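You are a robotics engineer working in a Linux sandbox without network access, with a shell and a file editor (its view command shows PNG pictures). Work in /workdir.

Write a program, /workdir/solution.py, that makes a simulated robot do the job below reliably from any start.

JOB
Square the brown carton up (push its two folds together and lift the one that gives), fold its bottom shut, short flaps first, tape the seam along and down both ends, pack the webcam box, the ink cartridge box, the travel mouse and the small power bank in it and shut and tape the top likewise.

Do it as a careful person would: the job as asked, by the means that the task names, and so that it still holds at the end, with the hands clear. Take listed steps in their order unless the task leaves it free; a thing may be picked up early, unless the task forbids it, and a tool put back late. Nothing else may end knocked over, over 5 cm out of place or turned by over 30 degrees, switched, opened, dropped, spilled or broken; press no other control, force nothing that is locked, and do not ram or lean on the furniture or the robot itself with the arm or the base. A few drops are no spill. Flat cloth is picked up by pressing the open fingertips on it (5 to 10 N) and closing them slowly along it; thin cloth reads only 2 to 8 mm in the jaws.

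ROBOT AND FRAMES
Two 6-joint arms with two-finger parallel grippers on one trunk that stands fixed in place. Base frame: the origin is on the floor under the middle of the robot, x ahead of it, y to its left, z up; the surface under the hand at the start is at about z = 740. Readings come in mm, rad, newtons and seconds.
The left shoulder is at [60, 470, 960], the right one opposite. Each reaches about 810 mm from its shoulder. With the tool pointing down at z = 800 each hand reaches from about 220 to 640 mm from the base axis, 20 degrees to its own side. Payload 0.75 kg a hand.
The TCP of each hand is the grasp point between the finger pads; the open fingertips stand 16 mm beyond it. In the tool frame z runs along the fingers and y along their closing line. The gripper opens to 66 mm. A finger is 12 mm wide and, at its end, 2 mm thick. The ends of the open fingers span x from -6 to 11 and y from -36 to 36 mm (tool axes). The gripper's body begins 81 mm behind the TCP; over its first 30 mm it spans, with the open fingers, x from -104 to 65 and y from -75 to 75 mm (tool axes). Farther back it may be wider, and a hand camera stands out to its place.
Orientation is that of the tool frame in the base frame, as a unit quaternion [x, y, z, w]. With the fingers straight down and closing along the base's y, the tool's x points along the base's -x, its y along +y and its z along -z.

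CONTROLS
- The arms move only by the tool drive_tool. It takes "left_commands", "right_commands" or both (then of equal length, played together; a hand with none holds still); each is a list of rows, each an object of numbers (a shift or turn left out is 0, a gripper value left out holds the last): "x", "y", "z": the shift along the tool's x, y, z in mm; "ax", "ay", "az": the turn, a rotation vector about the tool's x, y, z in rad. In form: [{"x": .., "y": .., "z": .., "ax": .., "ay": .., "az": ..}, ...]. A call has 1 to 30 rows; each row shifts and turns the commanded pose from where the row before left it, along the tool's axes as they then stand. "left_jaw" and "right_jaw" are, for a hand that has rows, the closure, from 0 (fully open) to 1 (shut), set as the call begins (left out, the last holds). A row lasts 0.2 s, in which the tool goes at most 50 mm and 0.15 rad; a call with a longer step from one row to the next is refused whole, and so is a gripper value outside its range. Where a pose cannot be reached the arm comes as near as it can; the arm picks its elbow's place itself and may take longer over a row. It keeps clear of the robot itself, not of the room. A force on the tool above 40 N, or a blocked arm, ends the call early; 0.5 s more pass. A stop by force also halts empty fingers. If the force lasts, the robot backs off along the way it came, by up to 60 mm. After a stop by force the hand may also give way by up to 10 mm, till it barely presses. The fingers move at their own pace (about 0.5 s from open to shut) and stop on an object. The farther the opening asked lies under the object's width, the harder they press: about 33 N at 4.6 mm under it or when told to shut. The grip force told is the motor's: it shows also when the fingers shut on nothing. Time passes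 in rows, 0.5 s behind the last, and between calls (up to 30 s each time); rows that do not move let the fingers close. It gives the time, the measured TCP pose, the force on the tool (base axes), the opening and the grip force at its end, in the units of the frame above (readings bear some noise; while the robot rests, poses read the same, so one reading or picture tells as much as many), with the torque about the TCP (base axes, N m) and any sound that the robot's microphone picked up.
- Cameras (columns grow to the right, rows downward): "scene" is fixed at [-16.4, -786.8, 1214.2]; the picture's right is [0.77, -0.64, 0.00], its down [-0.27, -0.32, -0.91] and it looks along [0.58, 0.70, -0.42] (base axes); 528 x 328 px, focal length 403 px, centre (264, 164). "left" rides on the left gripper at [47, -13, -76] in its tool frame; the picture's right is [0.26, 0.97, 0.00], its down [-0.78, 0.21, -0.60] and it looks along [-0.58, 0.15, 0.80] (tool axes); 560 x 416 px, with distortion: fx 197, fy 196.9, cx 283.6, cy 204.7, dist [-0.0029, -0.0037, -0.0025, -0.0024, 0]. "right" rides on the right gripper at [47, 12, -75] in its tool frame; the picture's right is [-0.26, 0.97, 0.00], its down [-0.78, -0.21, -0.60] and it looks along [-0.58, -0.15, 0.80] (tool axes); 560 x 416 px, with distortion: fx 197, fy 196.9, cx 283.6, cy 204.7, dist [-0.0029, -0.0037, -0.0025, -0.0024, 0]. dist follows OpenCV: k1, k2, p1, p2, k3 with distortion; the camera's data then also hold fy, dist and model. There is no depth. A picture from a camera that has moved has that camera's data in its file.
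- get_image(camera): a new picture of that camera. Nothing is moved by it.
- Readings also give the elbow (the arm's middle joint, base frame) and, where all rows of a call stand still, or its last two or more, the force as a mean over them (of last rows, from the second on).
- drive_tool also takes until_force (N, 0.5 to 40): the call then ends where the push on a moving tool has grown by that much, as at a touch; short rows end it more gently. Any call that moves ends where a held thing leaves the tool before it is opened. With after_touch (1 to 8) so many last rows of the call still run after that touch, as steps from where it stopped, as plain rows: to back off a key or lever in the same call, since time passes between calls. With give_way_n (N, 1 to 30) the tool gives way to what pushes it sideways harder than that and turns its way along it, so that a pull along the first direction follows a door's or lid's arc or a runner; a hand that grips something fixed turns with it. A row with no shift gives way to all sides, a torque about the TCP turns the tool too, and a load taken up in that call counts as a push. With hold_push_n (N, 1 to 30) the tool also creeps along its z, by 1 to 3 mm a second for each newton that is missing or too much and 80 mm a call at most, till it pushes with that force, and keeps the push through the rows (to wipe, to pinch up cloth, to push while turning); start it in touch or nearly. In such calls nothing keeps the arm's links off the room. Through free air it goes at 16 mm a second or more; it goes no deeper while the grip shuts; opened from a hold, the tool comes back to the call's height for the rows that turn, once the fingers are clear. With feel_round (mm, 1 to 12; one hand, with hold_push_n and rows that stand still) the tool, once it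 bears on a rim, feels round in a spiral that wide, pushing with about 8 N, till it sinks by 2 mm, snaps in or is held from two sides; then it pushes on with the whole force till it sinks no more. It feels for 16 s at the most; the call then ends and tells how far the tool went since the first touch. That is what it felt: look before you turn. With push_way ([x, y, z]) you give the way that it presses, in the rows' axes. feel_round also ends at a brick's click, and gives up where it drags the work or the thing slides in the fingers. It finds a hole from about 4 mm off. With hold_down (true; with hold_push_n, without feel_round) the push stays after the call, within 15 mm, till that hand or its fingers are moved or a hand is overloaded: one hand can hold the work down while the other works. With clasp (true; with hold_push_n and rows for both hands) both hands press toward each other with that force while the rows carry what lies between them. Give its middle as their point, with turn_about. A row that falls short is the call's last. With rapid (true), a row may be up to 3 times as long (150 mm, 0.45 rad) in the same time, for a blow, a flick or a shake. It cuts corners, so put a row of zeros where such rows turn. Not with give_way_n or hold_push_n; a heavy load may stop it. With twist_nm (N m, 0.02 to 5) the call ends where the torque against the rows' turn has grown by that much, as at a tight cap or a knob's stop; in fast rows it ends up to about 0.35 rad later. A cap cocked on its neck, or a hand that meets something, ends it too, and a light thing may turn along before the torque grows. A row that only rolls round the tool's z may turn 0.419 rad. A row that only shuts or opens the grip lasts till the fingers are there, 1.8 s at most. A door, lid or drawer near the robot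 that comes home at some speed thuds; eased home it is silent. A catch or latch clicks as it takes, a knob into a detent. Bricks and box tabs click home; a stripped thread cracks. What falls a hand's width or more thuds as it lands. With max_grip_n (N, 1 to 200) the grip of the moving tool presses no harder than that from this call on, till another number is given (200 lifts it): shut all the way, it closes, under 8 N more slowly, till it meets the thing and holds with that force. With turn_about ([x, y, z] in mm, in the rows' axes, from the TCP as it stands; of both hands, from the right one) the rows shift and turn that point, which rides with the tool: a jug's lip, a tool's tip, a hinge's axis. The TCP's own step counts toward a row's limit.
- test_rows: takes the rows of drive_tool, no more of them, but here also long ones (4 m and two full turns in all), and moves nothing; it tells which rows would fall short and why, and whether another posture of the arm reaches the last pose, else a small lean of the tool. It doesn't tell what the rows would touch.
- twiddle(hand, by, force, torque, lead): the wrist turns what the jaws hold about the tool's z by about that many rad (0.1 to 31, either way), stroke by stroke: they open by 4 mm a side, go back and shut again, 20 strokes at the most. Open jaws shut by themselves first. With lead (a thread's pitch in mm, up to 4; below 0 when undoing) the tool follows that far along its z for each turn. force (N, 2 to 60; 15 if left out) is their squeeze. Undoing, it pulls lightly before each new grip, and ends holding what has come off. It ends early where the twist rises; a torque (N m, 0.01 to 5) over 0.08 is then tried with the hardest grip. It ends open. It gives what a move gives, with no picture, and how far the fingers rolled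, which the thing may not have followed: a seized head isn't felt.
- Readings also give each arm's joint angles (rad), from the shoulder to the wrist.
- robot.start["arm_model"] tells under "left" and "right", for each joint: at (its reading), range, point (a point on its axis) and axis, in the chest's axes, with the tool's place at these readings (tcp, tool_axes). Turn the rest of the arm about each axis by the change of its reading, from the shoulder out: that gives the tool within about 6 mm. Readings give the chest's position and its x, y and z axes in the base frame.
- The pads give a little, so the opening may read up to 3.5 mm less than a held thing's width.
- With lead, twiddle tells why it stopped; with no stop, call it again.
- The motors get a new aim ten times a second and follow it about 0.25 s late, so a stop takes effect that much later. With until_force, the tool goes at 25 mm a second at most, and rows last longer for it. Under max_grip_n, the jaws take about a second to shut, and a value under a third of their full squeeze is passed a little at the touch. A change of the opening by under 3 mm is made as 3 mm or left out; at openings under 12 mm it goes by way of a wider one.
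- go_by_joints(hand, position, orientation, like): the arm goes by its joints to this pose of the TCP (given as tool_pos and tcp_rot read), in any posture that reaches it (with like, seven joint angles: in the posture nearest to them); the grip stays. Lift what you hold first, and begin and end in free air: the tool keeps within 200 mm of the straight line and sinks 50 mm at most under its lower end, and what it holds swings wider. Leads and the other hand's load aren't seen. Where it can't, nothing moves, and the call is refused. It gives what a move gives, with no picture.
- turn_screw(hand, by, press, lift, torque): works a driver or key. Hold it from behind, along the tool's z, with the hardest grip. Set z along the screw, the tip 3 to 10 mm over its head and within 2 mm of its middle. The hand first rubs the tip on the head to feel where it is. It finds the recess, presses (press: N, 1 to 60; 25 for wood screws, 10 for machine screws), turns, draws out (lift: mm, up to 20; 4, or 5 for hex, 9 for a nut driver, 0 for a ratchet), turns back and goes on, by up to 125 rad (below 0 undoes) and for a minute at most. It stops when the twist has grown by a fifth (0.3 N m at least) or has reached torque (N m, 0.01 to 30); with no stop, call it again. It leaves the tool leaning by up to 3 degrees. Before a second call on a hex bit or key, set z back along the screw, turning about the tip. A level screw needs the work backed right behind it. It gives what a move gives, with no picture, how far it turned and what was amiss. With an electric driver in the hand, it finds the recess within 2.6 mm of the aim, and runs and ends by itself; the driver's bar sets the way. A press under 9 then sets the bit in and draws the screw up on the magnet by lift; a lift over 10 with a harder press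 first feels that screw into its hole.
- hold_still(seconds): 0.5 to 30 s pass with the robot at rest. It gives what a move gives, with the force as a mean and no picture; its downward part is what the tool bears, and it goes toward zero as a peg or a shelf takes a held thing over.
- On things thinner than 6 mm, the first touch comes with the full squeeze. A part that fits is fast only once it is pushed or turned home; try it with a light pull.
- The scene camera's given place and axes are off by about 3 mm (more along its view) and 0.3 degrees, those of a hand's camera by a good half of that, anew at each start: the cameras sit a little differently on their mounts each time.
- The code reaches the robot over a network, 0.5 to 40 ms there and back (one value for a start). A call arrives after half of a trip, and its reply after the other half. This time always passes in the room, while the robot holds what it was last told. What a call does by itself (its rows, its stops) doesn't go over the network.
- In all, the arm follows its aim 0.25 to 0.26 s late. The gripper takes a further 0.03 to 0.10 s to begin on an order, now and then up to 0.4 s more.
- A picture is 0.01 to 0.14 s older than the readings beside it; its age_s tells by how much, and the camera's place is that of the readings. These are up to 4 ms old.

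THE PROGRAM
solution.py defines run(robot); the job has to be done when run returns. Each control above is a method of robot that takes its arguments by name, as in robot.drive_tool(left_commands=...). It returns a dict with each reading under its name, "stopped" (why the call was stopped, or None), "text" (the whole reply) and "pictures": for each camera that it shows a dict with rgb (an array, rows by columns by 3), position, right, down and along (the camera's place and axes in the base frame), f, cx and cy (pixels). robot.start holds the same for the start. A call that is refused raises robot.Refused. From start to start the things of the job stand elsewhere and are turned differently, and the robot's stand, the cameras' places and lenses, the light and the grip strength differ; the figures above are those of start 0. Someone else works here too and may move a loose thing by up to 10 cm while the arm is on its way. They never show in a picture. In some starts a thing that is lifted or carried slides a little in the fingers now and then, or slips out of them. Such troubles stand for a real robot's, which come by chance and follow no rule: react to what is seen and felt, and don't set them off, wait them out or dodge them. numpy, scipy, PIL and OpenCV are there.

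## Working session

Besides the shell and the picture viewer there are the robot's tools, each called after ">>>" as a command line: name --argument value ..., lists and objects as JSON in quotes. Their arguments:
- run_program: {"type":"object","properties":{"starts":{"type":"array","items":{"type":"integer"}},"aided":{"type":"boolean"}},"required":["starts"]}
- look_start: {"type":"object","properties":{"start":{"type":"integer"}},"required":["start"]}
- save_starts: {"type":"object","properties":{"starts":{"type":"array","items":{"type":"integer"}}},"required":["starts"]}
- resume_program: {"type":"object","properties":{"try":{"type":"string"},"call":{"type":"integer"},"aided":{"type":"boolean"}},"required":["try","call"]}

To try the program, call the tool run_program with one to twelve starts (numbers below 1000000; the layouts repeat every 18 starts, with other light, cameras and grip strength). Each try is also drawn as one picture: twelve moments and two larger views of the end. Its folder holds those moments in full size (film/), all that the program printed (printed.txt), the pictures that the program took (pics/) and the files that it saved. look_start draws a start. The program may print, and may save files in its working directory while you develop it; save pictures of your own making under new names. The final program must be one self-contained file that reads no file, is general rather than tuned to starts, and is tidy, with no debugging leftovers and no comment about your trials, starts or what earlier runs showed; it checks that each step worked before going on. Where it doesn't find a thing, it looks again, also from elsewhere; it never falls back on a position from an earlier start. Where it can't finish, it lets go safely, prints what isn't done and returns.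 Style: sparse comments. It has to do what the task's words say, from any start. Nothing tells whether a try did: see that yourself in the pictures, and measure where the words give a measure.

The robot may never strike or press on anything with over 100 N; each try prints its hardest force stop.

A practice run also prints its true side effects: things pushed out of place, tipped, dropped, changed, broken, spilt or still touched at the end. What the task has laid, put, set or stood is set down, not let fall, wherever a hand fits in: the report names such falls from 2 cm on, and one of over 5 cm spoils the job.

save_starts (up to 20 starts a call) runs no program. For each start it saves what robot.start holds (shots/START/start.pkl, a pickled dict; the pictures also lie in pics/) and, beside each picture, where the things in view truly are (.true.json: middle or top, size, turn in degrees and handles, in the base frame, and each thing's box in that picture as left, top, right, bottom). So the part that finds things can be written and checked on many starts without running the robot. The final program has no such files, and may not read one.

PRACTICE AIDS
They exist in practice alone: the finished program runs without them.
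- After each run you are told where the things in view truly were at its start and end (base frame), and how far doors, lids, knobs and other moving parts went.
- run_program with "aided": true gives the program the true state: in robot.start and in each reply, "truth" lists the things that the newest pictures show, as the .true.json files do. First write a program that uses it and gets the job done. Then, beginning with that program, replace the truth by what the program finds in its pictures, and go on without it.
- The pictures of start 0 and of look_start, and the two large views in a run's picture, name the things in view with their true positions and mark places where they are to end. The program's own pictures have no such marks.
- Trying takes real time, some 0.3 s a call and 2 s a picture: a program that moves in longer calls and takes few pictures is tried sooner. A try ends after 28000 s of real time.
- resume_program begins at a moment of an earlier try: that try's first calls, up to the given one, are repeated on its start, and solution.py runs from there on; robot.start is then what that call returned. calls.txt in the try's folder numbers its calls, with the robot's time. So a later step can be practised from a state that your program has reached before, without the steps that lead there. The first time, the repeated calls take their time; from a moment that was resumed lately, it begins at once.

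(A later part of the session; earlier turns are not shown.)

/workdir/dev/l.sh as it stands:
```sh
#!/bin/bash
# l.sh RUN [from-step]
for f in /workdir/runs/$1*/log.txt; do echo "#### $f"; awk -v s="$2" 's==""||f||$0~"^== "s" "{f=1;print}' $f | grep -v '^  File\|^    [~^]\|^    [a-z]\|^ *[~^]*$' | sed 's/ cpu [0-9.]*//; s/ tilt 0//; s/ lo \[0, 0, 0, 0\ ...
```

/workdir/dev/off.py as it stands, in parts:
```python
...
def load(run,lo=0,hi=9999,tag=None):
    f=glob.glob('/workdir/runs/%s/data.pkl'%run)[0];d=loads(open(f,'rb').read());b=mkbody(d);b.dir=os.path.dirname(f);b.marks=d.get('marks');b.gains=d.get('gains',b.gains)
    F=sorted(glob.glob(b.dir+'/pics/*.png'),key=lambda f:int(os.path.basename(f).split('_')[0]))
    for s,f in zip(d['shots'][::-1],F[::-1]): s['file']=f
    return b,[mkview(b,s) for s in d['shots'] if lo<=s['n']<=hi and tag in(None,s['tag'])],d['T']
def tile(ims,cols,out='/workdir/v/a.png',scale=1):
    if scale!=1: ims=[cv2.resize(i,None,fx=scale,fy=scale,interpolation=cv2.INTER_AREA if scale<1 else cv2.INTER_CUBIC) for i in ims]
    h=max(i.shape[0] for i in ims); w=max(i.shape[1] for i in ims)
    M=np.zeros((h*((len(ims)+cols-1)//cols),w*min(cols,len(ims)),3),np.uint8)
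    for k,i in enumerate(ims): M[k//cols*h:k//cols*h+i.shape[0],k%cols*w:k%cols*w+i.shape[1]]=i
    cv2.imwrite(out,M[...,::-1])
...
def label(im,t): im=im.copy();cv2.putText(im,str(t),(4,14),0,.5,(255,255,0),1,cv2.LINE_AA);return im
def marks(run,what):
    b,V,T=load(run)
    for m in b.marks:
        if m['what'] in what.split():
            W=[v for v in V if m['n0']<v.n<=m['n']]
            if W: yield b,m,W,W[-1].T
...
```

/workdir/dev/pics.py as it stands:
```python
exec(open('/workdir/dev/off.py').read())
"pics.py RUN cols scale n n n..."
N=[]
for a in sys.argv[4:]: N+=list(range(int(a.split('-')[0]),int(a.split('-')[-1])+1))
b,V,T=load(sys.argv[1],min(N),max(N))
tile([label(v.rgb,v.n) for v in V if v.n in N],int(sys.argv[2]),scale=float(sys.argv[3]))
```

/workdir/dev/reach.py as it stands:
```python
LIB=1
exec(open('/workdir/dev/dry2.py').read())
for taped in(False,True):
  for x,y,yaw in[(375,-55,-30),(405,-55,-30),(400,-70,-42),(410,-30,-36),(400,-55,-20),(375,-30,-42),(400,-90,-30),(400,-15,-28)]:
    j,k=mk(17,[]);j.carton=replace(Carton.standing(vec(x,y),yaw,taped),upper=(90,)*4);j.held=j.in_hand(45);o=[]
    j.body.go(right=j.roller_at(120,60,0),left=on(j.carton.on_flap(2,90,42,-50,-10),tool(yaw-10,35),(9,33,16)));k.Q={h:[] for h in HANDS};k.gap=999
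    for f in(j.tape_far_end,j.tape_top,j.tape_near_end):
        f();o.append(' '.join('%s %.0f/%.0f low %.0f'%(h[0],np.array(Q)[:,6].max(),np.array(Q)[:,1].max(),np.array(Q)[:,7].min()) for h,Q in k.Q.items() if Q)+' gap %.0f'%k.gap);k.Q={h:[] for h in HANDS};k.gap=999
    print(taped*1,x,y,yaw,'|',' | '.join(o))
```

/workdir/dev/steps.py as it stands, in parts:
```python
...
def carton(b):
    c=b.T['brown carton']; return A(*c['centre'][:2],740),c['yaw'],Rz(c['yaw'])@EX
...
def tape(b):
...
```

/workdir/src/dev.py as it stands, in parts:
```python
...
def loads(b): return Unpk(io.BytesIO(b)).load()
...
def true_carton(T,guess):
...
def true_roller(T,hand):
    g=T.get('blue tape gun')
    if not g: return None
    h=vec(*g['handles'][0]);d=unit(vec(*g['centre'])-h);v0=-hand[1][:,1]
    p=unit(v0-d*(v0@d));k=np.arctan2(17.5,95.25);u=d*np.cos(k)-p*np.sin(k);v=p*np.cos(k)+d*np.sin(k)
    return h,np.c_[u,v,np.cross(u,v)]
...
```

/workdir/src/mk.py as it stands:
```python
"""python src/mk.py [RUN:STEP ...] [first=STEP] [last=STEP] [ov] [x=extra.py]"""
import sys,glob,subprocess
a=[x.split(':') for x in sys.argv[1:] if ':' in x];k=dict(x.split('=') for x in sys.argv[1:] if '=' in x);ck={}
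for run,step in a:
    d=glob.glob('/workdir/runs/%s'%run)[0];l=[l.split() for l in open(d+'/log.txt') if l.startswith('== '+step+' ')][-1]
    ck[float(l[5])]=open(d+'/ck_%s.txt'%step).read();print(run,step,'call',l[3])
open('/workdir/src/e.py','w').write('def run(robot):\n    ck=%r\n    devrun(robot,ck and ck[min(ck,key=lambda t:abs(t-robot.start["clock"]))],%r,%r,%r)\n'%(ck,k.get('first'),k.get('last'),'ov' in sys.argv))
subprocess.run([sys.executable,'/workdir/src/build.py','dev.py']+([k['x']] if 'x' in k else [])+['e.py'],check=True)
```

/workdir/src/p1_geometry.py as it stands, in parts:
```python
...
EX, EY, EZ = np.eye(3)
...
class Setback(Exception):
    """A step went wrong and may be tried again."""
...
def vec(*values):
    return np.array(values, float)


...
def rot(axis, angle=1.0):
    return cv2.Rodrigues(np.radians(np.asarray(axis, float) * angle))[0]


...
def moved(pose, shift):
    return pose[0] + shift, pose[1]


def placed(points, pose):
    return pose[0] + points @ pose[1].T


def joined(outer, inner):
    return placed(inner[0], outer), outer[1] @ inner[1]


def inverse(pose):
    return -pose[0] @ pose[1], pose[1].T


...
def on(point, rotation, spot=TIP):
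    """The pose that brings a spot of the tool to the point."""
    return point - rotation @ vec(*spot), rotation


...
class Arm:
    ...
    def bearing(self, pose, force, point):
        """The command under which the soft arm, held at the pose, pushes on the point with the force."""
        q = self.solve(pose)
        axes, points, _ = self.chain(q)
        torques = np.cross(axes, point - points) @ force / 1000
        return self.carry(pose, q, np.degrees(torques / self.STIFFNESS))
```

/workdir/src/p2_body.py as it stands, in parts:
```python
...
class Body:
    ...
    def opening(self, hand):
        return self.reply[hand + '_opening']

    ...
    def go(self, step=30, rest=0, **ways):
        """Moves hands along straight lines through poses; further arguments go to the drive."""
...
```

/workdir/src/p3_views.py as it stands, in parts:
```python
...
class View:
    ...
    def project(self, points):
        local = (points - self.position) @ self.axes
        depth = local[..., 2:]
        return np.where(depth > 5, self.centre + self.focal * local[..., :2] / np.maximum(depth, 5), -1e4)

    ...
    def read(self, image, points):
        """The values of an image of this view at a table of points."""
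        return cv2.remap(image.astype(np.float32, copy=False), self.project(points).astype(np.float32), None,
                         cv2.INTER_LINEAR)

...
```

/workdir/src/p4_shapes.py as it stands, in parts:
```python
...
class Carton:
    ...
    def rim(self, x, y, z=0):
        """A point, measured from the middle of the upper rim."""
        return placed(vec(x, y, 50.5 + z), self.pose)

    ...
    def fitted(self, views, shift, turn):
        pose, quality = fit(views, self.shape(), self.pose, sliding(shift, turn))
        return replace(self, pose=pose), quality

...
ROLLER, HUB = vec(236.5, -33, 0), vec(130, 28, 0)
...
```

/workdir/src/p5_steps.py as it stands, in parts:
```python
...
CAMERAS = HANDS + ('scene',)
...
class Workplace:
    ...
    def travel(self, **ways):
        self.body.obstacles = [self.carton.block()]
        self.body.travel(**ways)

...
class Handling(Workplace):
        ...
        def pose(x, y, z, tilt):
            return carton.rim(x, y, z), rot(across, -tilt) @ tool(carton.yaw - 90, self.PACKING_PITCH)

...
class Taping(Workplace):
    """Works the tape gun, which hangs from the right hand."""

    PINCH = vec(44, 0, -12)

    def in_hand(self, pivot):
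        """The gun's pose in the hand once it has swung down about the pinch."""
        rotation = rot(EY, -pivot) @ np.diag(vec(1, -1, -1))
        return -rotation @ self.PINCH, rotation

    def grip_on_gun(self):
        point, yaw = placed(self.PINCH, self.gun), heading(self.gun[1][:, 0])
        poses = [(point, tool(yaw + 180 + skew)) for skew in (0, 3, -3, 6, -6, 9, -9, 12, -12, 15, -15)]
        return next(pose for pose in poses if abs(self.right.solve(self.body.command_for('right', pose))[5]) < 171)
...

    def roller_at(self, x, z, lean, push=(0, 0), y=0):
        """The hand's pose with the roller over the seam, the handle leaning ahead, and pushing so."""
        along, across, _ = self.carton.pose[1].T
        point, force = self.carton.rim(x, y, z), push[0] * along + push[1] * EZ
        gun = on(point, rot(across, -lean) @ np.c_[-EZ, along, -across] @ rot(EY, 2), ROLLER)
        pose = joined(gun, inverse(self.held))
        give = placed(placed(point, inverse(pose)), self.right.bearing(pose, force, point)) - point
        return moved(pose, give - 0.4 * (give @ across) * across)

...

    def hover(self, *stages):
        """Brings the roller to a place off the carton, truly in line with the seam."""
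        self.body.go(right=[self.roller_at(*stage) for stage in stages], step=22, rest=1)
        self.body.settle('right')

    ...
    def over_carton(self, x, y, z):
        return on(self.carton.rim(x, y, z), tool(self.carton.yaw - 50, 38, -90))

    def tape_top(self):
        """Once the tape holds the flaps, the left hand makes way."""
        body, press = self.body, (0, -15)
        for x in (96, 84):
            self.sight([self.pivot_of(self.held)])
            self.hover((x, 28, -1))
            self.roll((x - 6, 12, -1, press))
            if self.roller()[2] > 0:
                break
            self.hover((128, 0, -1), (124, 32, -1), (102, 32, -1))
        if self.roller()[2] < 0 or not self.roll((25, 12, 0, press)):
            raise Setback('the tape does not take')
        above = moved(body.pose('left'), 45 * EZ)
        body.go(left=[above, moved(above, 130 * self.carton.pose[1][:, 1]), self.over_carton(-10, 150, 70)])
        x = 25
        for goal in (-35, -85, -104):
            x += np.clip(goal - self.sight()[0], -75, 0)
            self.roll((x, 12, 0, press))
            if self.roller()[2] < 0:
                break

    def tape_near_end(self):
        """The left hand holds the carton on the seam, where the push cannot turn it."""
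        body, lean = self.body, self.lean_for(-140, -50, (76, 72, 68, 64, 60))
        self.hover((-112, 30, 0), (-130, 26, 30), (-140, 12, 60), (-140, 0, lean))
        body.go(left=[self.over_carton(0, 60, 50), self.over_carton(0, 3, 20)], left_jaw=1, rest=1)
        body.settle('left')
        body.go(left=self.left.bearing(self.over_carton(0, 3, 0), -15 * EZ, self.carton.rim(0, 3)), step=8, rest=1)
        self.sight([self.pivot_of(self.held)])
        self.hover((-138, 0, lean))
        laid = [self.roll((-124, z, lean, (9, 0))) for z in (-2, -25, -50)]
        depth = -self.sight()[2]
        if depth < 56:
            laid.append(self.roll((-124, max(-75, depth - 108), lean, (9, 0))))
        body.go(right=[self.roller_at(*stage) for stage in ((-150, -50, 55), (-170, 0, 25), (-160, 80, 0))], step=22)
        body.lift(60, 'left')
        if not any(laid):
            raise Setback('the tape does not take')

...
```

```bash
cd /workdir; dev/l.sh 064
```

```text
#### /workdir/runs/064_start17/log.txt

== seal call 333 clock 419.2 real 0
 353 454s locate q 0.79 [401.1 -51.9 866.5] yaw -35.2 sh 90 up [90,90,90,88]  err [0.1 2.7] 1.0
 353 454s gun q 0.34 seen [117.2 -28.8 51.1] model [117. -2.6 52.8] piv 42/35 lean -2 side -4 op 19
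 359 460s locate q 0.79 [399.7 -55. 866.5] yaw -36.0 sh 90 up [90,90,90,88]  err [-1.5 -0.4] 0.1
 359 460s gun q 0.64 seen [149.9 1.8 1.9] model [147. 6.9 5.3] piv 35/34 lean -7 side 1 op 19
 363 468s roll [124,-22,-8,[-8,0]] True [103.4 2.7 -14.5] op 21 F [ 4. -4. -11.]
 366 468s gun q 0.70 seen [126.6 0.4 -18.9] model [103.4 2.7 -14.5] piv 34/34 lean 2 side 2 op 21
 367 470s roll [124,-16.0,-8,[-8,0]] True [102.8 1. -9.1] op 22 F [ 5. -3. -10.]
 370 470s gun q 0.67 seen [126.1 -2.2 -13.5] model [102.8 1. -9.1] piv 34/34 lean 2 side 1 op 22
 376 475s locate q 0.80 [400.5 -53.7 866.5] yaw -35.1 sh 90 up [90,90,90,88]  err [-0.9 0.6] 0.9
 376 475s gun q 0.66 seen [105.5 -5.3 32.1] model [102.6 -2.6 31.8] piv 34/33 lean -0 side 1 op 19
 378 479s roll [90,12,-1,[0,-15]] True [99.9 1.5 17.4] op 19 F [ 8. 5. 10.]
 381 479s gun q 0.66 seen [97.3 -1.7 17.7] model [99.9 1.5 17.4] piv 33/32 lean -0 side 5 op 19
 382 481s roll [25,12,0,[0,-15]] True [37.7 1.8 17. ] op 19 F [8. 4. 9.]
 385 481s gun q 0.69 seen [33.1 -2.1 17.6] model [37.7 1.8 17. ] piv 33/32 lean 0 side 5 op 19
 389 486s locate q 0.57 [401.6 -53.2 866.5] yaw -36.5 sh 90 up [90,90,90,88]  err [-0.4 0.5] -0.3
 389 486s gun q 0.58 seen [33.2 1.6 17.7] model [36.5 1.7 17.2] piv 33/33 lean 0 side 6 op 19
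 390 489s roll [-43.0,12,0,[0,-15]] True [-34.6 -1.3 12.4] op 19 F [6. 6. 7.]
 393 489s gun q 0.71 seen [-56.4 -13.5 17.1] model [-34.6 -1.3 12.4] piv 33/28 lean -5 side 1 op 19
 396 489s locate q 0.56 [402.7 -53.6 866.5] yaw -36.5 sh 90 up [90,90,90,88]  err [ 0.6 -0.3] -0.5
 396 489s gun q 0.71 seen [-57.6 -14.9 17.1] model [-35.8 -1.6 12.4] piv 33/28 lean -6 side 1 op 19
 397 492s roll [-71.0,12,0,[0,-15]] False [-59.2 -1.3 13.2] op 19 F [5. 5. 8.]
 400 492s gun q 0.69 seen [-84.7 -20.8 19.1] model [-59.2 -1.3 13.2] piv 28/22 lean -6 side -2 op 19
 403 492s locate q 0.55 [403.2 -52. 866.5] yaw -36.2 sh 90 up [90,90,90,88]  err [0.2 0.3] -0.0
 403 492s gun q 0.69 seen [-84.1 -21. 19. ] model [-58.7 -2.6 13.2] piv 28/22 lean -6 side -1 op 19
 404 495s roll [-90.0,12,0,[0,-15]] False [-76.4 1.4 13.6] op 19 F [4. 5. 8.]
 407 495s gun q 0.56 seen [-101.9 -12.8 19.2] model [-76.4 1.4 13.6] piv 22/17 lean -6 side 0 op 19
 !! 408 500.7 None ['heard: snap']
 417 509s locate q 0.64 [401.8 -56.5 866.5] yaw -37.3 sh 90 up [90,90,90,88]  err [-0.7 -1.1] -1.4
 417 509s gun q 0.54 seen [-153. -3.5 -19.4] model [-142.3 3.8 -1.8] piv 22/19 lean 72 side -1 op 19
 !! 420 514.0 None ['heard: rip,snap']
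FAILED seal f();dump()
<run_path>.Setback: the tape has torn
 true [402.7 -55.7 866.5] yaw -36.0 sh 90 up [90,90,90,90] lo [0,0,0,4]
end call 423 clock 514.0 real 175
```

```bash
cd /workdir; cat > dev/g2.py <<'E'
exec(open('/workdir/dev/off.py').read())
run=sys.argv[1];ims=[];want=[int(x) for x in sys.argv[2:]]
for b,m,W,T in marks(run,'gun'):
    b.reply=[s for s in loads(open(b.dir+'/data.pkl','rb').read())['shots'] if s['n']==W[-1].n][0]['reply']
    h=b.pose('right');g=true_roller(T,h);c=true_carton(T,m['carton']);X,Y,_=c.pose[1].T
    if g: t=T['blue tape gun'];print(m['n'],'true',placed(placed(ROLLER,g),inverse(c.pose))-50.5*EZ,'handle',placed(vec(*t['handles'][0]),inverse(c.pose)),'centre',placed(vec(*t['centre']),inverse(c.pose)),'tcp',placed(h[0],inverse(c.pose)),'toolz',h[1][:,2]@c.pose[1]*57.3,t.get('tilt'),t['yaw'])
    if m['n'] in want: ims+=[label(v.rgb,v.n) for v in W[-3:]]
if ims: tile(ims,3)
E
export OMP_NUM_THREADS=1 OPENBLAS_NUM_THREADS=1; python dev/g2.py 064_start17 385 389 400 417 | awk '!s[$1]++'
```

```text
353 true [119.1 -17.9  46.3] handle [151.7   0.2 332.7] centre [168.9  -4.9 239.7] tcp [150.4  16.3 295.5] toolz [ -3.2  39.7 -41.2] 86 -131.0
359 true [147.8  14.2   1.3] handle [207.8   1.4 282.6] centre [214.    4.3 187.6] tcp [204.9  22.1 247.2] toolz [ -1.4  43.7 -37.1] 92 133.0
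366 true [127.4  14.1 -21. ] handle [149.1  -4.9 266.5] centre [170.2  -2.2 174.5] tcp [153.   15.8 232.8] toolz [  3.5  44.  -36.5] 91 -6.0
370 true [127.7  11.8 -15.3] handle [148.5  -5.2 272.5] centre [170.2  -3.2 179.5] tcp [152.6  15.5 238.1] toolz [  3.4  43.8 -36.7] 91 -13.0
376 true [113.1  10.8  26.8] handle [133.1  -7.3 314.5] centre [155.   -3.8 222.5] tcp [137.2  13.6 282.3] toolz [  4.7  44.4 -35.9] 92 -3.0
381 true [101.7  10.6  13.7] handle [124.6 -19.2 300.1] centre [145.6 -10.5 208.1] tcp [127.7   4.3 269.2] toolz [  4.4  47.2 -32.1] 95 32.0
385 true [36.8  7.7 14.1] handle [ 59.1 -20.1 300.7] centre [ 80.5 -12.3 207.7] tcp [ 63.    2.9 268.9] toolz [  5.1  47.3 -31.9] 95 28.0
389 true [36.5  6.9 13.9] handle [ 58.7 -21.5 300.5] centre [ 80.2 -13.4 207.5] tcp [ 62.3   1.4 268.9] toolz [  4.9  47.5 -31.7] 95 29.0
393 true [-51.5 -14.   11.2] handle [ -7.8 -18.3 296.4] centre [  4.8 -20.4 202.4] tcp [ -7.4   0.9 263.9] toolz [  5.9  46.9 -32.3] 89 154.0
396 true [-51.5 -14.   11.2] handle [ -7.8 -18.3 296.4] centre [  4.8 -20.4 202.4] tcp [ -7.4   0.9 263.9] toolz [  5.9  46.9 -32.3] 89 154.0
400 true [-75.2 -12.5  10.8] handle [-33.7 -18.8 296.4] centre [-20.2 -20.2 202.4] tcp [-32.2   0.7 264.7] toolz [  6.5  49.2 -28.6] 90 142.0
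403 true [-75.2 -12.5  10.8] handle [-33.7 -18.8 296.4] centre [-20.2 -20.2 202.4] tcp [-32.2   0.7 264.7] toolz [  6.5  49.2 -28.6] 90 142.0
407 true [-93.6 -20.1  11.6] handle [-52.5 -17.  297.3] centre [-38.8 -21.9 203.3] tcp [-49.9   0.8 265.1] toolz [  6.5  52.4 -22.4] 89 167.0
417 true [-149.   -10.1  -18.6] handle [-365.     5.3  132.4] centre [-270.6   -4.   121.4] tcp [-329.2   21.4  125.9] toolz [26.6 50.7 -1.3] 96 -41.0
```

View /workdir/v/a.png

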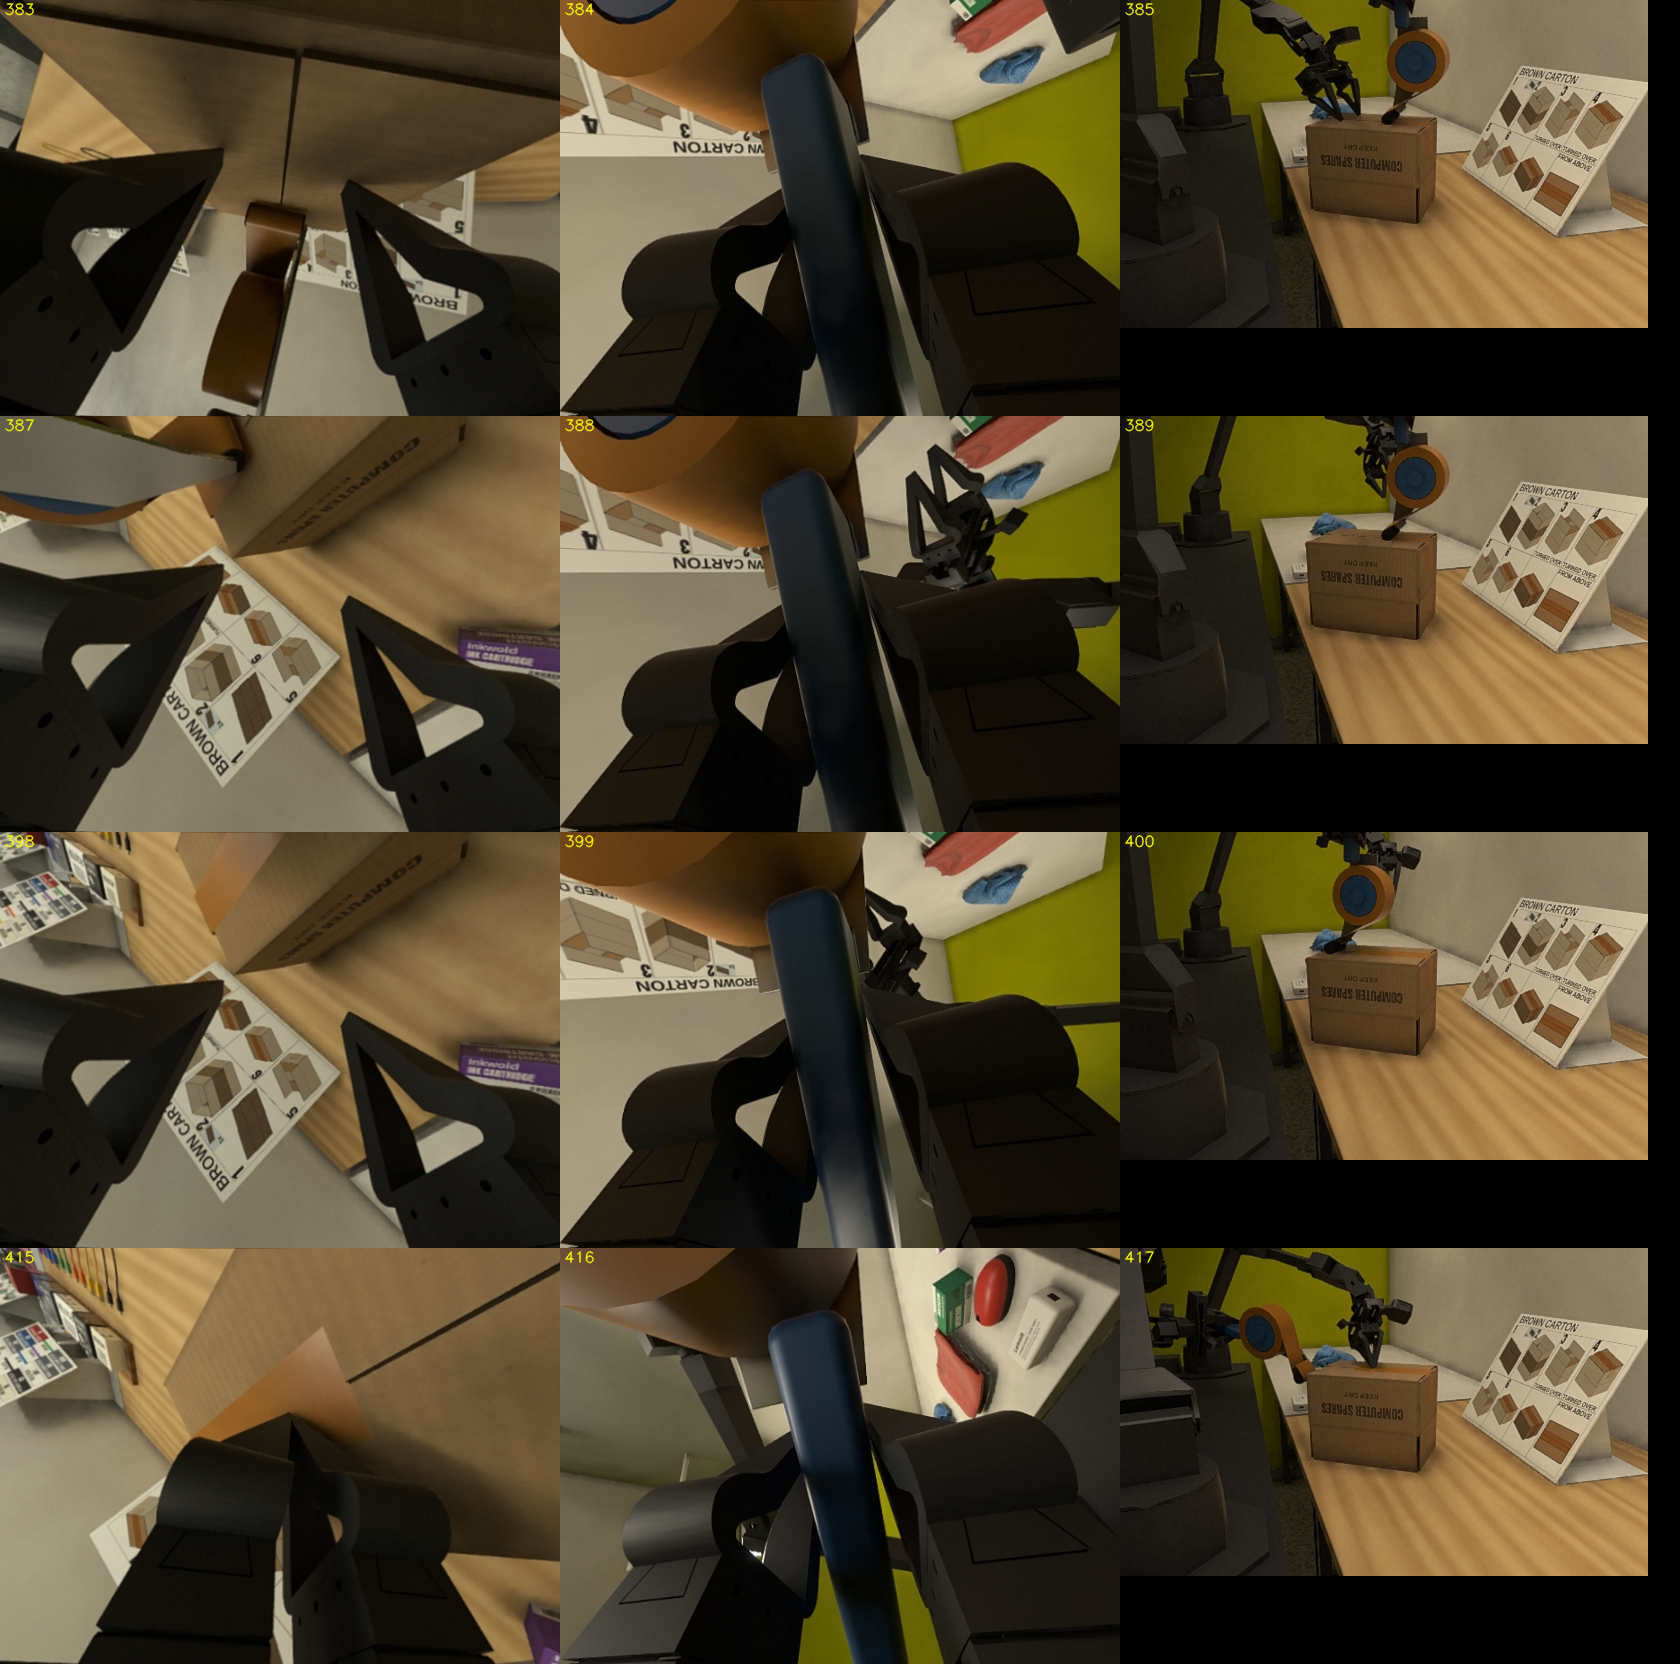

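```bash
cd /workdir; cat > dev/g3.py <<'E'
exec(open('/workdir/dev/off.py').read())
run=sys.argv[1];b,V,T=load(run,int(sys.argv[2]),int(sys.argv[3]));m=[m for m in b.marks if m['what']=='gun'][-1]
h=b.pose('right');T=V[-1].T;g=true_roller(T,h);c=true_carton(T,m['carton']);X,Y,_=c.pose[1].T;u=g[1][:,0]
print(placed(placed(ROLLER,g),inverse(c.pose))-50.5*EZ,'lean',np.degrees(np.arctan2(u@X,-u[2])),np.degrees(np.arcsin(u@Y)),b.opening('right'))
v=V[-1];p=v.project(c.rim(-111,0,20)).astype(int)
tile([cv2.resize(v.rgb[p[1]-70:p[1]+50,p[0]-90:p[0]+70],None,fx=4,fy=4,interpolation=cv2.INTER_CUBIC),V[-3].rgb],2)
E
export OMP_NUM_THREADS=1 OPENBLAS_NUM_THREADS=1; python dev/g3.py 064_start17 421 423; ls runs/064_start17 runs/064_start17/film
```

```text
[-73.6  -6.1  16.8] lean 77.8036022647927 -1.9345687342227726 18.9
runs/064_start17:
calls.txt
ck_seal.txt
data.pkl
film
film.png
log.txt
pics
printed.txt
solution.py

runs/064_start17/film:
00_419s.png
01_423s.png
02_432s.png
03_460s.png
04_470s.png
05_479s.png
06_481s.png
07_489s.png
08_492s.png
09_495s.png
10_509s.png
11_514s.png
```

View /workdir/v/a.png

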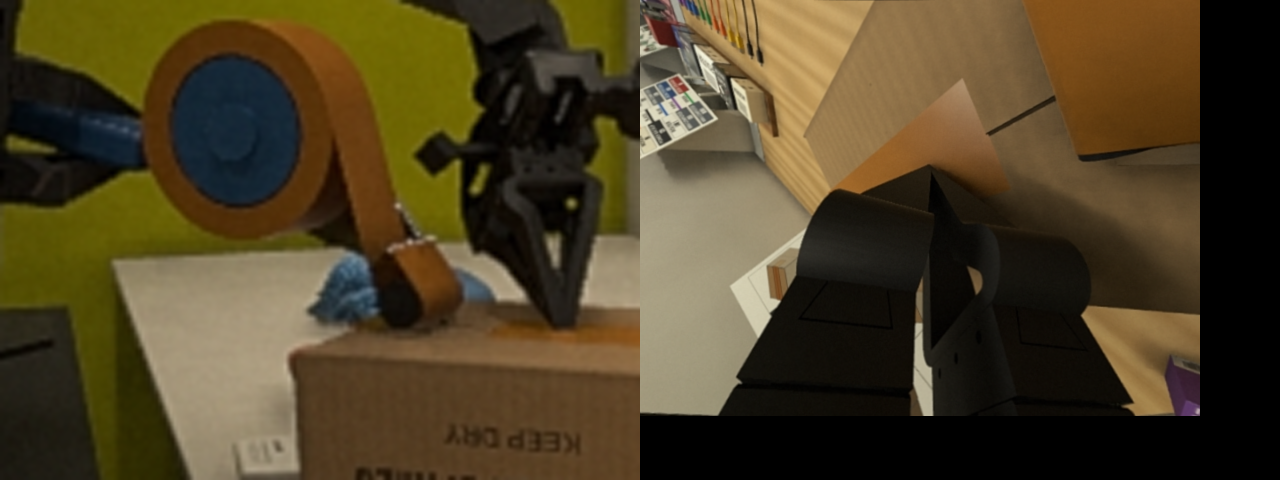

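```bash
cd /workdir
python - <<'E'
p='/workdir/src/p5_steps.py';s=open(p).read()
a=s.index('    def roller_at(self');b=s.index('    def hover(self')
s=s[:a]+'''    def roller_at(self, x, z, lean, push=(0, 0)):
        """The hand's pose with the roller over the seam, the handle leaning ahead, and pushing so."""
        along, across, _ = self.carton.pose[1].T
        point, force = self.carton.rim(x, 0, z), push[0] * along + push[1] * EZ
        gun = on(point, rot(across, -lean) @ np.c_[-EZ, along, -across] @ rot(EY, self.CANT), ROLLER)
        pose = self.right.bearing(joined(gun, inverse(self.held)), force, point)
        return moved(pose, -0.4 * ((placed(ROLLER, joined(pose, self.held)) - point) @ across) * across)

    def roller(self, held=None):
        """Where the roller is, measured from the middle of the upper rim."""
        point = placed(ROLLER, joined(self.body.pose('right'), held or self.held))
        return placed(point, inverse(self.carton.pose)) - 50.5 * EZ

    def steer(self, gain):
        """Brings the roller back toward the seam and its axle back to level."""
        hand, across = self.body.pose('right'), self.carton.pose[1][:, 1]
        gun = joined(hand, self.held)
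        righting = gain * (self.CANT - np.degrees(gun[1][:, 0] @ across)) * np.cross(gun[1][:, 0], across)
        lever = placed(ROLLER, gun) - hand[0]
        shift, turn = self.body.bias['right']
        self.body.bias['right'] = (shift + lever - rot(righting) @ lever - gain * np.clip(self.roller()[1], -8, 8) * across,
                                   turn + righting)

    def roll(self, *stages, step=12):
        """Leads the roller on, and tells whether tape has run out."""
        body = self.body
        body.heard = ''
        body.go(right=[self.roller_at(*stage) for stage in stages], step=step, rest=1)
        if 'snap' in body.heard:
            raise Setback('the tape has torn')
        self.steer(0.6)
        return 'rip' in body.heard

'''+s[b:]
s=s.replace("    PINCH = vec(44, 0, -12)\n","    PINCH = vec(44, 0, -12)\n    CANT = -1.5\n")
s=s.replace("(-140, 12, 60), (-140, 0, lean))","(-140, 12, 60), (-140, -8, lean))").replace("self.hover((-138, 0, lean))","self.hover((-136, -18, lean))").replace("for z in (-2, -25, -50)]","for z in (-20, -52)]")
s=s.replace("self.over_carton(-10, 150, 70)","self.over_carton(-60, 130, 110)")
open(p,'w').write(s)
E
export OMP_NUM_THREADS=1 OPENBLAS_NUM_THREADS=1; python src/mk.py 059_start17:seal 061_start0:seal ov last=pack; python dev/reach.py | head -3
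```

```text
059_start17 seal call 333
061_start0 seal call 186
0 375 -55 -30 | r 586/31 low 277 gap 104 | l 489/23 low 189 r 554/20 low 335 gap 26 | l 519/33 low 128 r 562/51 low 125 gap 63
0 405 -55 -30 | r 593/32 low 287 gap 70 | l 501/26 low 189 r 576/27 low 334 gap 27 | l 537/37 low 126 r 555/49 low 125 gap 63
0 400 -70 -42 | r 556/21 low 277 gap 104 | l 531/26 low 189 r 534/15 low 335 gap 26 | l 562/43 low 126 r 601/60 low 183 gap 65
```

>>> resume_program --try "059_start17" --call 333 --aided true

```text
start 17: the program ran to its end; ended at 523 s after 102 calls; force stops 1, the hardest at 40 N; side effects: spares gun is still touched; picture: runs/065_start17/film.png
truly, at the start (base frame, mm): brown carton middle [430.0, -156.0, 742.0], turned -78.0 degrees; webcam box middle [330.0, 61.0, 765.0], turned -174.0 degrees; brown carton inside top [386.0, -165.0, 818.0], turned -78.0 degrees; ink cartridge box middle [507.0, 255.0, 764.0], turned 125.0 degrees; travel mouse middle [452.0, 78.0, 756.0], turned -115.0 degrees; small power bank middle [588.0, 127.0, 751.0], turned 7.0 degrees; brown carton left wall middle [422.0, -122.0, 748.0], turned to 2.0 degrees (shut 90.0, open 0.0); brown carton left bottom flap middle [339.0, -139.0, 748.0], turned to 0.0 degrees (shut 90.0, open 0.0); brown carton back bottom flap middle [374.0, -321.0, 751.0], turned to 0.0 degrees (shut 90.0, open 0.0); brown carton front bottom flap middle [343.0, -175.0, 742.0], turned to 0.0 degrees (shut 90.0, open 0.0); brown carton back wall middle [461.0, -303.0, 751.0], turned to 178.0 degrees (shut 90.0, open 0.0); brown carton left top flap middle [505.0, -104.0, 748.0], turned to 0.0 degrees (shut 90.0, open 0.0); brown carton right bottom flap middle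 [385.0, -355.0, 744.0], turned to -0.0 degrees (shut 90.0, open 0.0); brown carton right wall middle [468.0, -337.0, 744.0], turned to 2.0 degrees (shut 90.0, open 0.0); brown carton front top flap middle [517.0, -138.0, 742.0], turned to 0.0 degrees (shut 90.0, open 0.0); brown carton back top flap middle [548.0, -284.0, 751.0], turned to 0.0 degrees (shut 90.0, open 0.0)
truly, at the end (base frame, mm): brown carton middle [358.0, -116.0, 866.0], turned -36.0 degrees; brown carton inside top [403.0, -54.0, 911.0], turned -36.0 degrees; ink cartridge box middle [507.0, 255.0, 764.0], turned 125.0 degrees; small power bank middle [300.0, 357.0, 751.0], turned -93.0 degrees; blue tape gun middle [280.0, 28.0, 1159.0], turned 92.0 degrees; brown carton back bottom flap middle [425.0, -22.0, 917.0], turned to 90.3 degrees (shut 90.0, open 0.0); brown carton left bottom flap middle [343.0, -10.0, 913.0], turned to 90.3 degrees (shut 90.0, open 0.0); brown carton front bottom flap middle [380.0, -85.0, 917.0], turned to 89.8 degrees (shut 90.0, open 0.0); brown carton back wall middle [447.0, 9.0, 866.0], turned to 89.7 degrees (shut 90.0, open 0.0); brown carton right bottom flap middle [462.0, -97.0, 913.0], turned to 90.3 degrees (shut 90.0, open 0.0); brown carton left wall middle [312.0, 12.0, 866.0], turned to 90.3 degrees (shut 90.0, open 0.0); brown carton right wall middle [493.0, -119.0, 866.0], turned to 90.3 degrees (shut 90.0, open 0.0); brown carton left top flap middle [312.0, 12.0, 782.0], turned to 0.0 degrees (shut 90.0, open 0.0); brown carton front top flap middle [358.0, -115.0, 778.0], turned to 1.5 degrees (shut 90.0, open 0.0); brown carton right top flap middle [493.0, -119.0, 782.0], turned to -0.0 degrees (shut 90.0, open 0.0); leaflet middle [768.0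, -104.0, 873.0], turned -94.0 degrees
truly, parts that move: brown carton left wall turns from 90 (shut) to 0 (open) degrees: 2 at the start, 2 to 90.3 on the way, 90.3 at the end; brown carton left bottom flap turns from 90 (shut) to 0 (open) degrees: 0 at the start, 0 to 90.3 on the way, 90.3 at the end; brown carton back bottom flap turns from 90 (shut) to 0 (open) degrees: 0 at the start, 0 to 90.3 on the way, 90.3 at the end; brown carton front bottom flap turns from 90 (shut) to 0 (open) degrees: 0 at the start, 0 to 89.9 on the way, 89.8 at the end; brown carton back wall turns from 90 (shut) to 0 (open) degrees: 178 at the start, 89.7 to 178 on the way, 89.7 at the end; brown carton left top flap turns from 90 (shut) to 0 (open) degrees: 0 at the start, 0 to 0 on the way, 0 at the end; brown carton right bottom flap turns from 90 (shut) to 0 (open) degrees: -0 at the start, -0 to 90.3 on the way, 90.3 at the end; brown carton right wall turns from 90 (shut) to 0 (open) degrees: 2 at the start, 2 to 90.3 on the way, 90.3 at the end
```

```bash
cd /workdir; dev/l.sh 065
```

```text
#### /workdir/runs/065_start17/log.txt

== seal call 333 clock 419.2 real 0
 354 455s locate q 0.79 [401.3 -51.9 866.5] yaw -35.3 sh 90 up [90,90,90,88]  err [0.2 2.6] 0.8
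 354 455s gun q 0.66 seen [125.2 -24.4 52.3] model [117.7 -2.2 54.5] piv 42/36 lean -0 side -7 op 21
 359 460s locate q 0.79 [400.8 -53.7 866.5] yaw -35.6 sh 90 up [90,90,90,88]  err [-0.4 0.9] 0.5
 359 460s gun q 0.67 seen [152.7 3.5 6.7] model [148.2 3.2 9.3] piv 36/36 lean -6 side -1 op 21
 !! 363 467.6 None ['heard: rip,rip']
 363 468s roll [124,-22,-8,[-8,0]] True [103.7 0.3 -24.1] op 24 F [ 6. -3. -11.]
 366 468s gun q 0.68 seen [124. -3.7 -30.6] model [103.7 0.3 -24.1] piv 36/37 lean -6 side -3 op 24
 367 469s roll [124,-6.0,-8,[-8,0]] True [103.4 1. 0.1] op 24 F [ -1. -6. -11.]
 370 469s gun q 0.65 seen [123.7 -2.1 -6.4] model [103.4 1. 0.1] piv 36/37 lean -6 side -2 op 24
 376 474s locate q 0.79 [401. -52.6 866.5] yaw -35.2 sh 90 up [90,90,90,88]  err [-0.4 1.7] 0.9
 376 474s gun q 0.66 seen [103.9 -5.1 28.7] model [104. -2.2 32. ] piv 36/36 lean -1 side -3 op 20
 378 478s roll [90,12,-1,[0,-15]] True [101.1 -0.1 12.6] op 20 F [10. 5. 9.]
 381 478s gun q 0.66 seen [95.5 -5.6 14.1] model [101.1 -0.1 12.6] piv 36/34 lean -1 side -3 op 20
 382 481s roll [25,12,0,[0,-15]] True [37.8 0.5 12.5] op 20 F [10. 7. 9.]
 385 481s gun q 0.71 seen [32.2 -5.2 14. ] model [37.8 0.5 12.5] piv 36/34 lean 1 side -4 op 20
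 389 486s locate q 0.56 [401.4 -54.1 866.5] yaw -36.5 sh 90 up [90,90,90,88]  err [-0.6 -0.7] -0.3
 389 486s gun q 0.63 seen [29.1 -8.9 15.1] model [35.9 2. 12.7] piv 36/32 lean 0 side -5 op 20
 390 489s roll [-39.0,12,0,[0,-15]] True [-27.9 -0.3 12.9] op 20 F [ 8. 7. 10.]
 393 489s gun q 0.59 seen [-34.6 -1.5 14. ] model [-27.9 -0.3 12.9] piv 32/32 lean 1 side -2 op 20
 396 489s locate q 0.53 [402.5 -52.7 866.5] yaw -36.7 sh 90 up [90,90,90,88]  err [-0.2 -0.1] -0.7
 396 489s gun q 0.57 seen [-34.1 -4.1 14. ] model [-28. -2.2 12.9] piv 32/32 lean 1 side -2 op 20
 397 492s roll [-90.0,12,0,[0,-15]] True [-78.8 -2.1 13.1] op 20 F [-3. -8. -1.]
 400 492s gun q 0.59 seen [-84.4 2. 13.5] model [-78.8 -2.1 13.1] piv 32/33 lean 1 side -1 op 20
 403 492s locate q 0.48 [401.6 -51.1 866.5] yaw -36.2 sh 90 up [90,90,90,88]  err [-1. 1.5] -0.2
 403 492s gun q 0.61 seen [-82.5 2.2 13.5] model [-77.1 -2. 13.1] piv 32/33 lean 1 side -1 op 20
 404 495s roll [-112.0,12,0,[0,-15]] True [-100. -0.8 12.8] op 20 F [-3. -9. -0.]
 407 495s gun q 0.65 seen [-106.9 -0.9 13.7] model [-100. -0.8 12.8] piv 33/32 lean 2 side -2 op 20
 416 507s locate q 0.50 [402.9 -51.3 866.5] yaw -40.5 sh 90 up [90,90,90,88]
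 BAD err [ 0.1 5. -0.1] -4.5 true [402.8 -56.4 866.6] yaw -36.0 sh 90 up [90,90,90,90] lo [0,0,0,4]
 416 507s gun q 0.48 seen [-156.3 14.9 -28.6] model [-144.2 6. -11.6] piv 33/34 lean 63 side 0 op 20
 419 513s roll [-124,-20,68,[9,0]] True [-97.3 1.1 -11.2] op 24 F [-4. 4. -8.]
 422 513s gun q 0.45 seen [-116.1 8.5 -39.9] model [-97.3 1.1 -11.2] piv 34/36 lean 60 side -4 op 24
 423 514s roll [-124,-52,68,[9,0]] False [-92.8 -0.2 -39.9] op 25 F [-6. 22. -7.]
 426 514s gun q 0.44 seen [-113.1 1.6 -69.5] model [-92.8 -0.2 -39.9] piv 34/34 lean 60 side -4 op 25
 429 514s locate q 0.47 [410.9 -58.5 866.6] yaw -40.6 sh 90 up [90,90,90,88]
 BAD err [ 7.3 -1.1 -0. ] -4.6 true [403.6 -57.4 866.6] yaw -35.9 sh 90 up [90,90,90,90] lo [0,0,0,4]
 429 514s gun q 0.55 seen [-123.1 -29.1 -70.6] model [-94. 0.3 -39.9] piv 34/24 lean 59 side -14 op 25
 !! 430 519.7 None ['heard: snap']
 !! 432 522.6 stopped in row 6 (left hand): the force on the tool passed its limit at 40 N (the readings are from after the stop); the commanded pose is now the measured one ['stopped in row 6 (left hand): the 
FAILED seal ravel
 for share in shares] for hand,(way,costs) in routes.items()},rest,**ways)
<run_path>.Setback: stopped in row 6 (left hand): the force on the tool passed its limit at 40 N (the readings are from after the stop); the commanded pose is now the measured one
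 true [402.5 -53.5 866.5] yaw -35.9 sh 90 up [90,90,90,90] lo [0,0,0,2]
end call 435 clock 522.6 real 206
```

```bash
cd /workdir; cat > dev/g4.py <<'E'
exec(open('/workdir/dev/off.py').read())
for run in sys.argv[1:]:
  for b,m,W,T in marks(run,'locate'):
    if m['tag'][:4]!='seal': continue
    tr=true_carton(T,m['carton']);o=[]
    for cams in(CAMERAS,('scene',),('scene','left')):
        c,q=m['carton'].fitted([v for v in W if v.camera in cams],14,7);o.append('%s %.1f q%.2f'%((c.pose[0]-tr.pose[0])[:2],c.yaw-tr.yaw,q))
    print(run,m['n'],' | '.join(o))
E
export OMP_NUM_THREADS=1 OPENBLAS_NUM_THREADS=1; python dev/g4.py 065_start17 061_start0;  python dev/pics.py 065_start17 3 1.0 414-416 424-426 433-435
```

```text
065_start17 354 [0.2 2.6] 0.8 q0.79 | [1.5 1.7] 0.8 q0.62 | [0.2 2.6] 0.8 q0.79
065_start17 359 [-0.4  0.9] 0.5 q0.79 | [1.3 1.3] 0.6 q0.64 | [-0.4  0.9] 0.5 q0.79
065_start17 376 [-0.4  1.7] 0.9 q0.79 | [1.1 1.6] 0.7 q0.62 | [-0.4  1.7] 0.9 q0.79
065_start17 389 [-0.6 -0.7] -0.3 q0.56 | [1.4 0.7] 0.5 q0.60 | [-0.6 -0.7] -0.3 q0.56
065_start17 396 [-1.4  0.8] -0.5 q0.53 | [0.5 0.8] 0.7 q0.65 | [-1.4  0.8] -0.5 q0.53
065_start17 403 [-0.9  1. ] -0.3 q0.48 | [0.8 1.2] 0.5 q0.66 | [-1.   1.5] -0.2 q0.50
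065_start17 416 [0.1 5. ] -4.5 q0.50 | [0.9 0.9] 0.7 q0.65 | [0.1 5. ] -4.5 q0.50
065_start17 429 [ 7.2 -0.4] -5.1 q0.49 | [ 1.1 -0.1] 0.8 q0.66 | [ 7.2 -0.4] -5.1 q0.49
061_start0 208 [3.  2.2] 0.7 q0.78 | [0.6 0.9] 0.9 q0.49 | [3.  2.2] 0.7 q0.78
```

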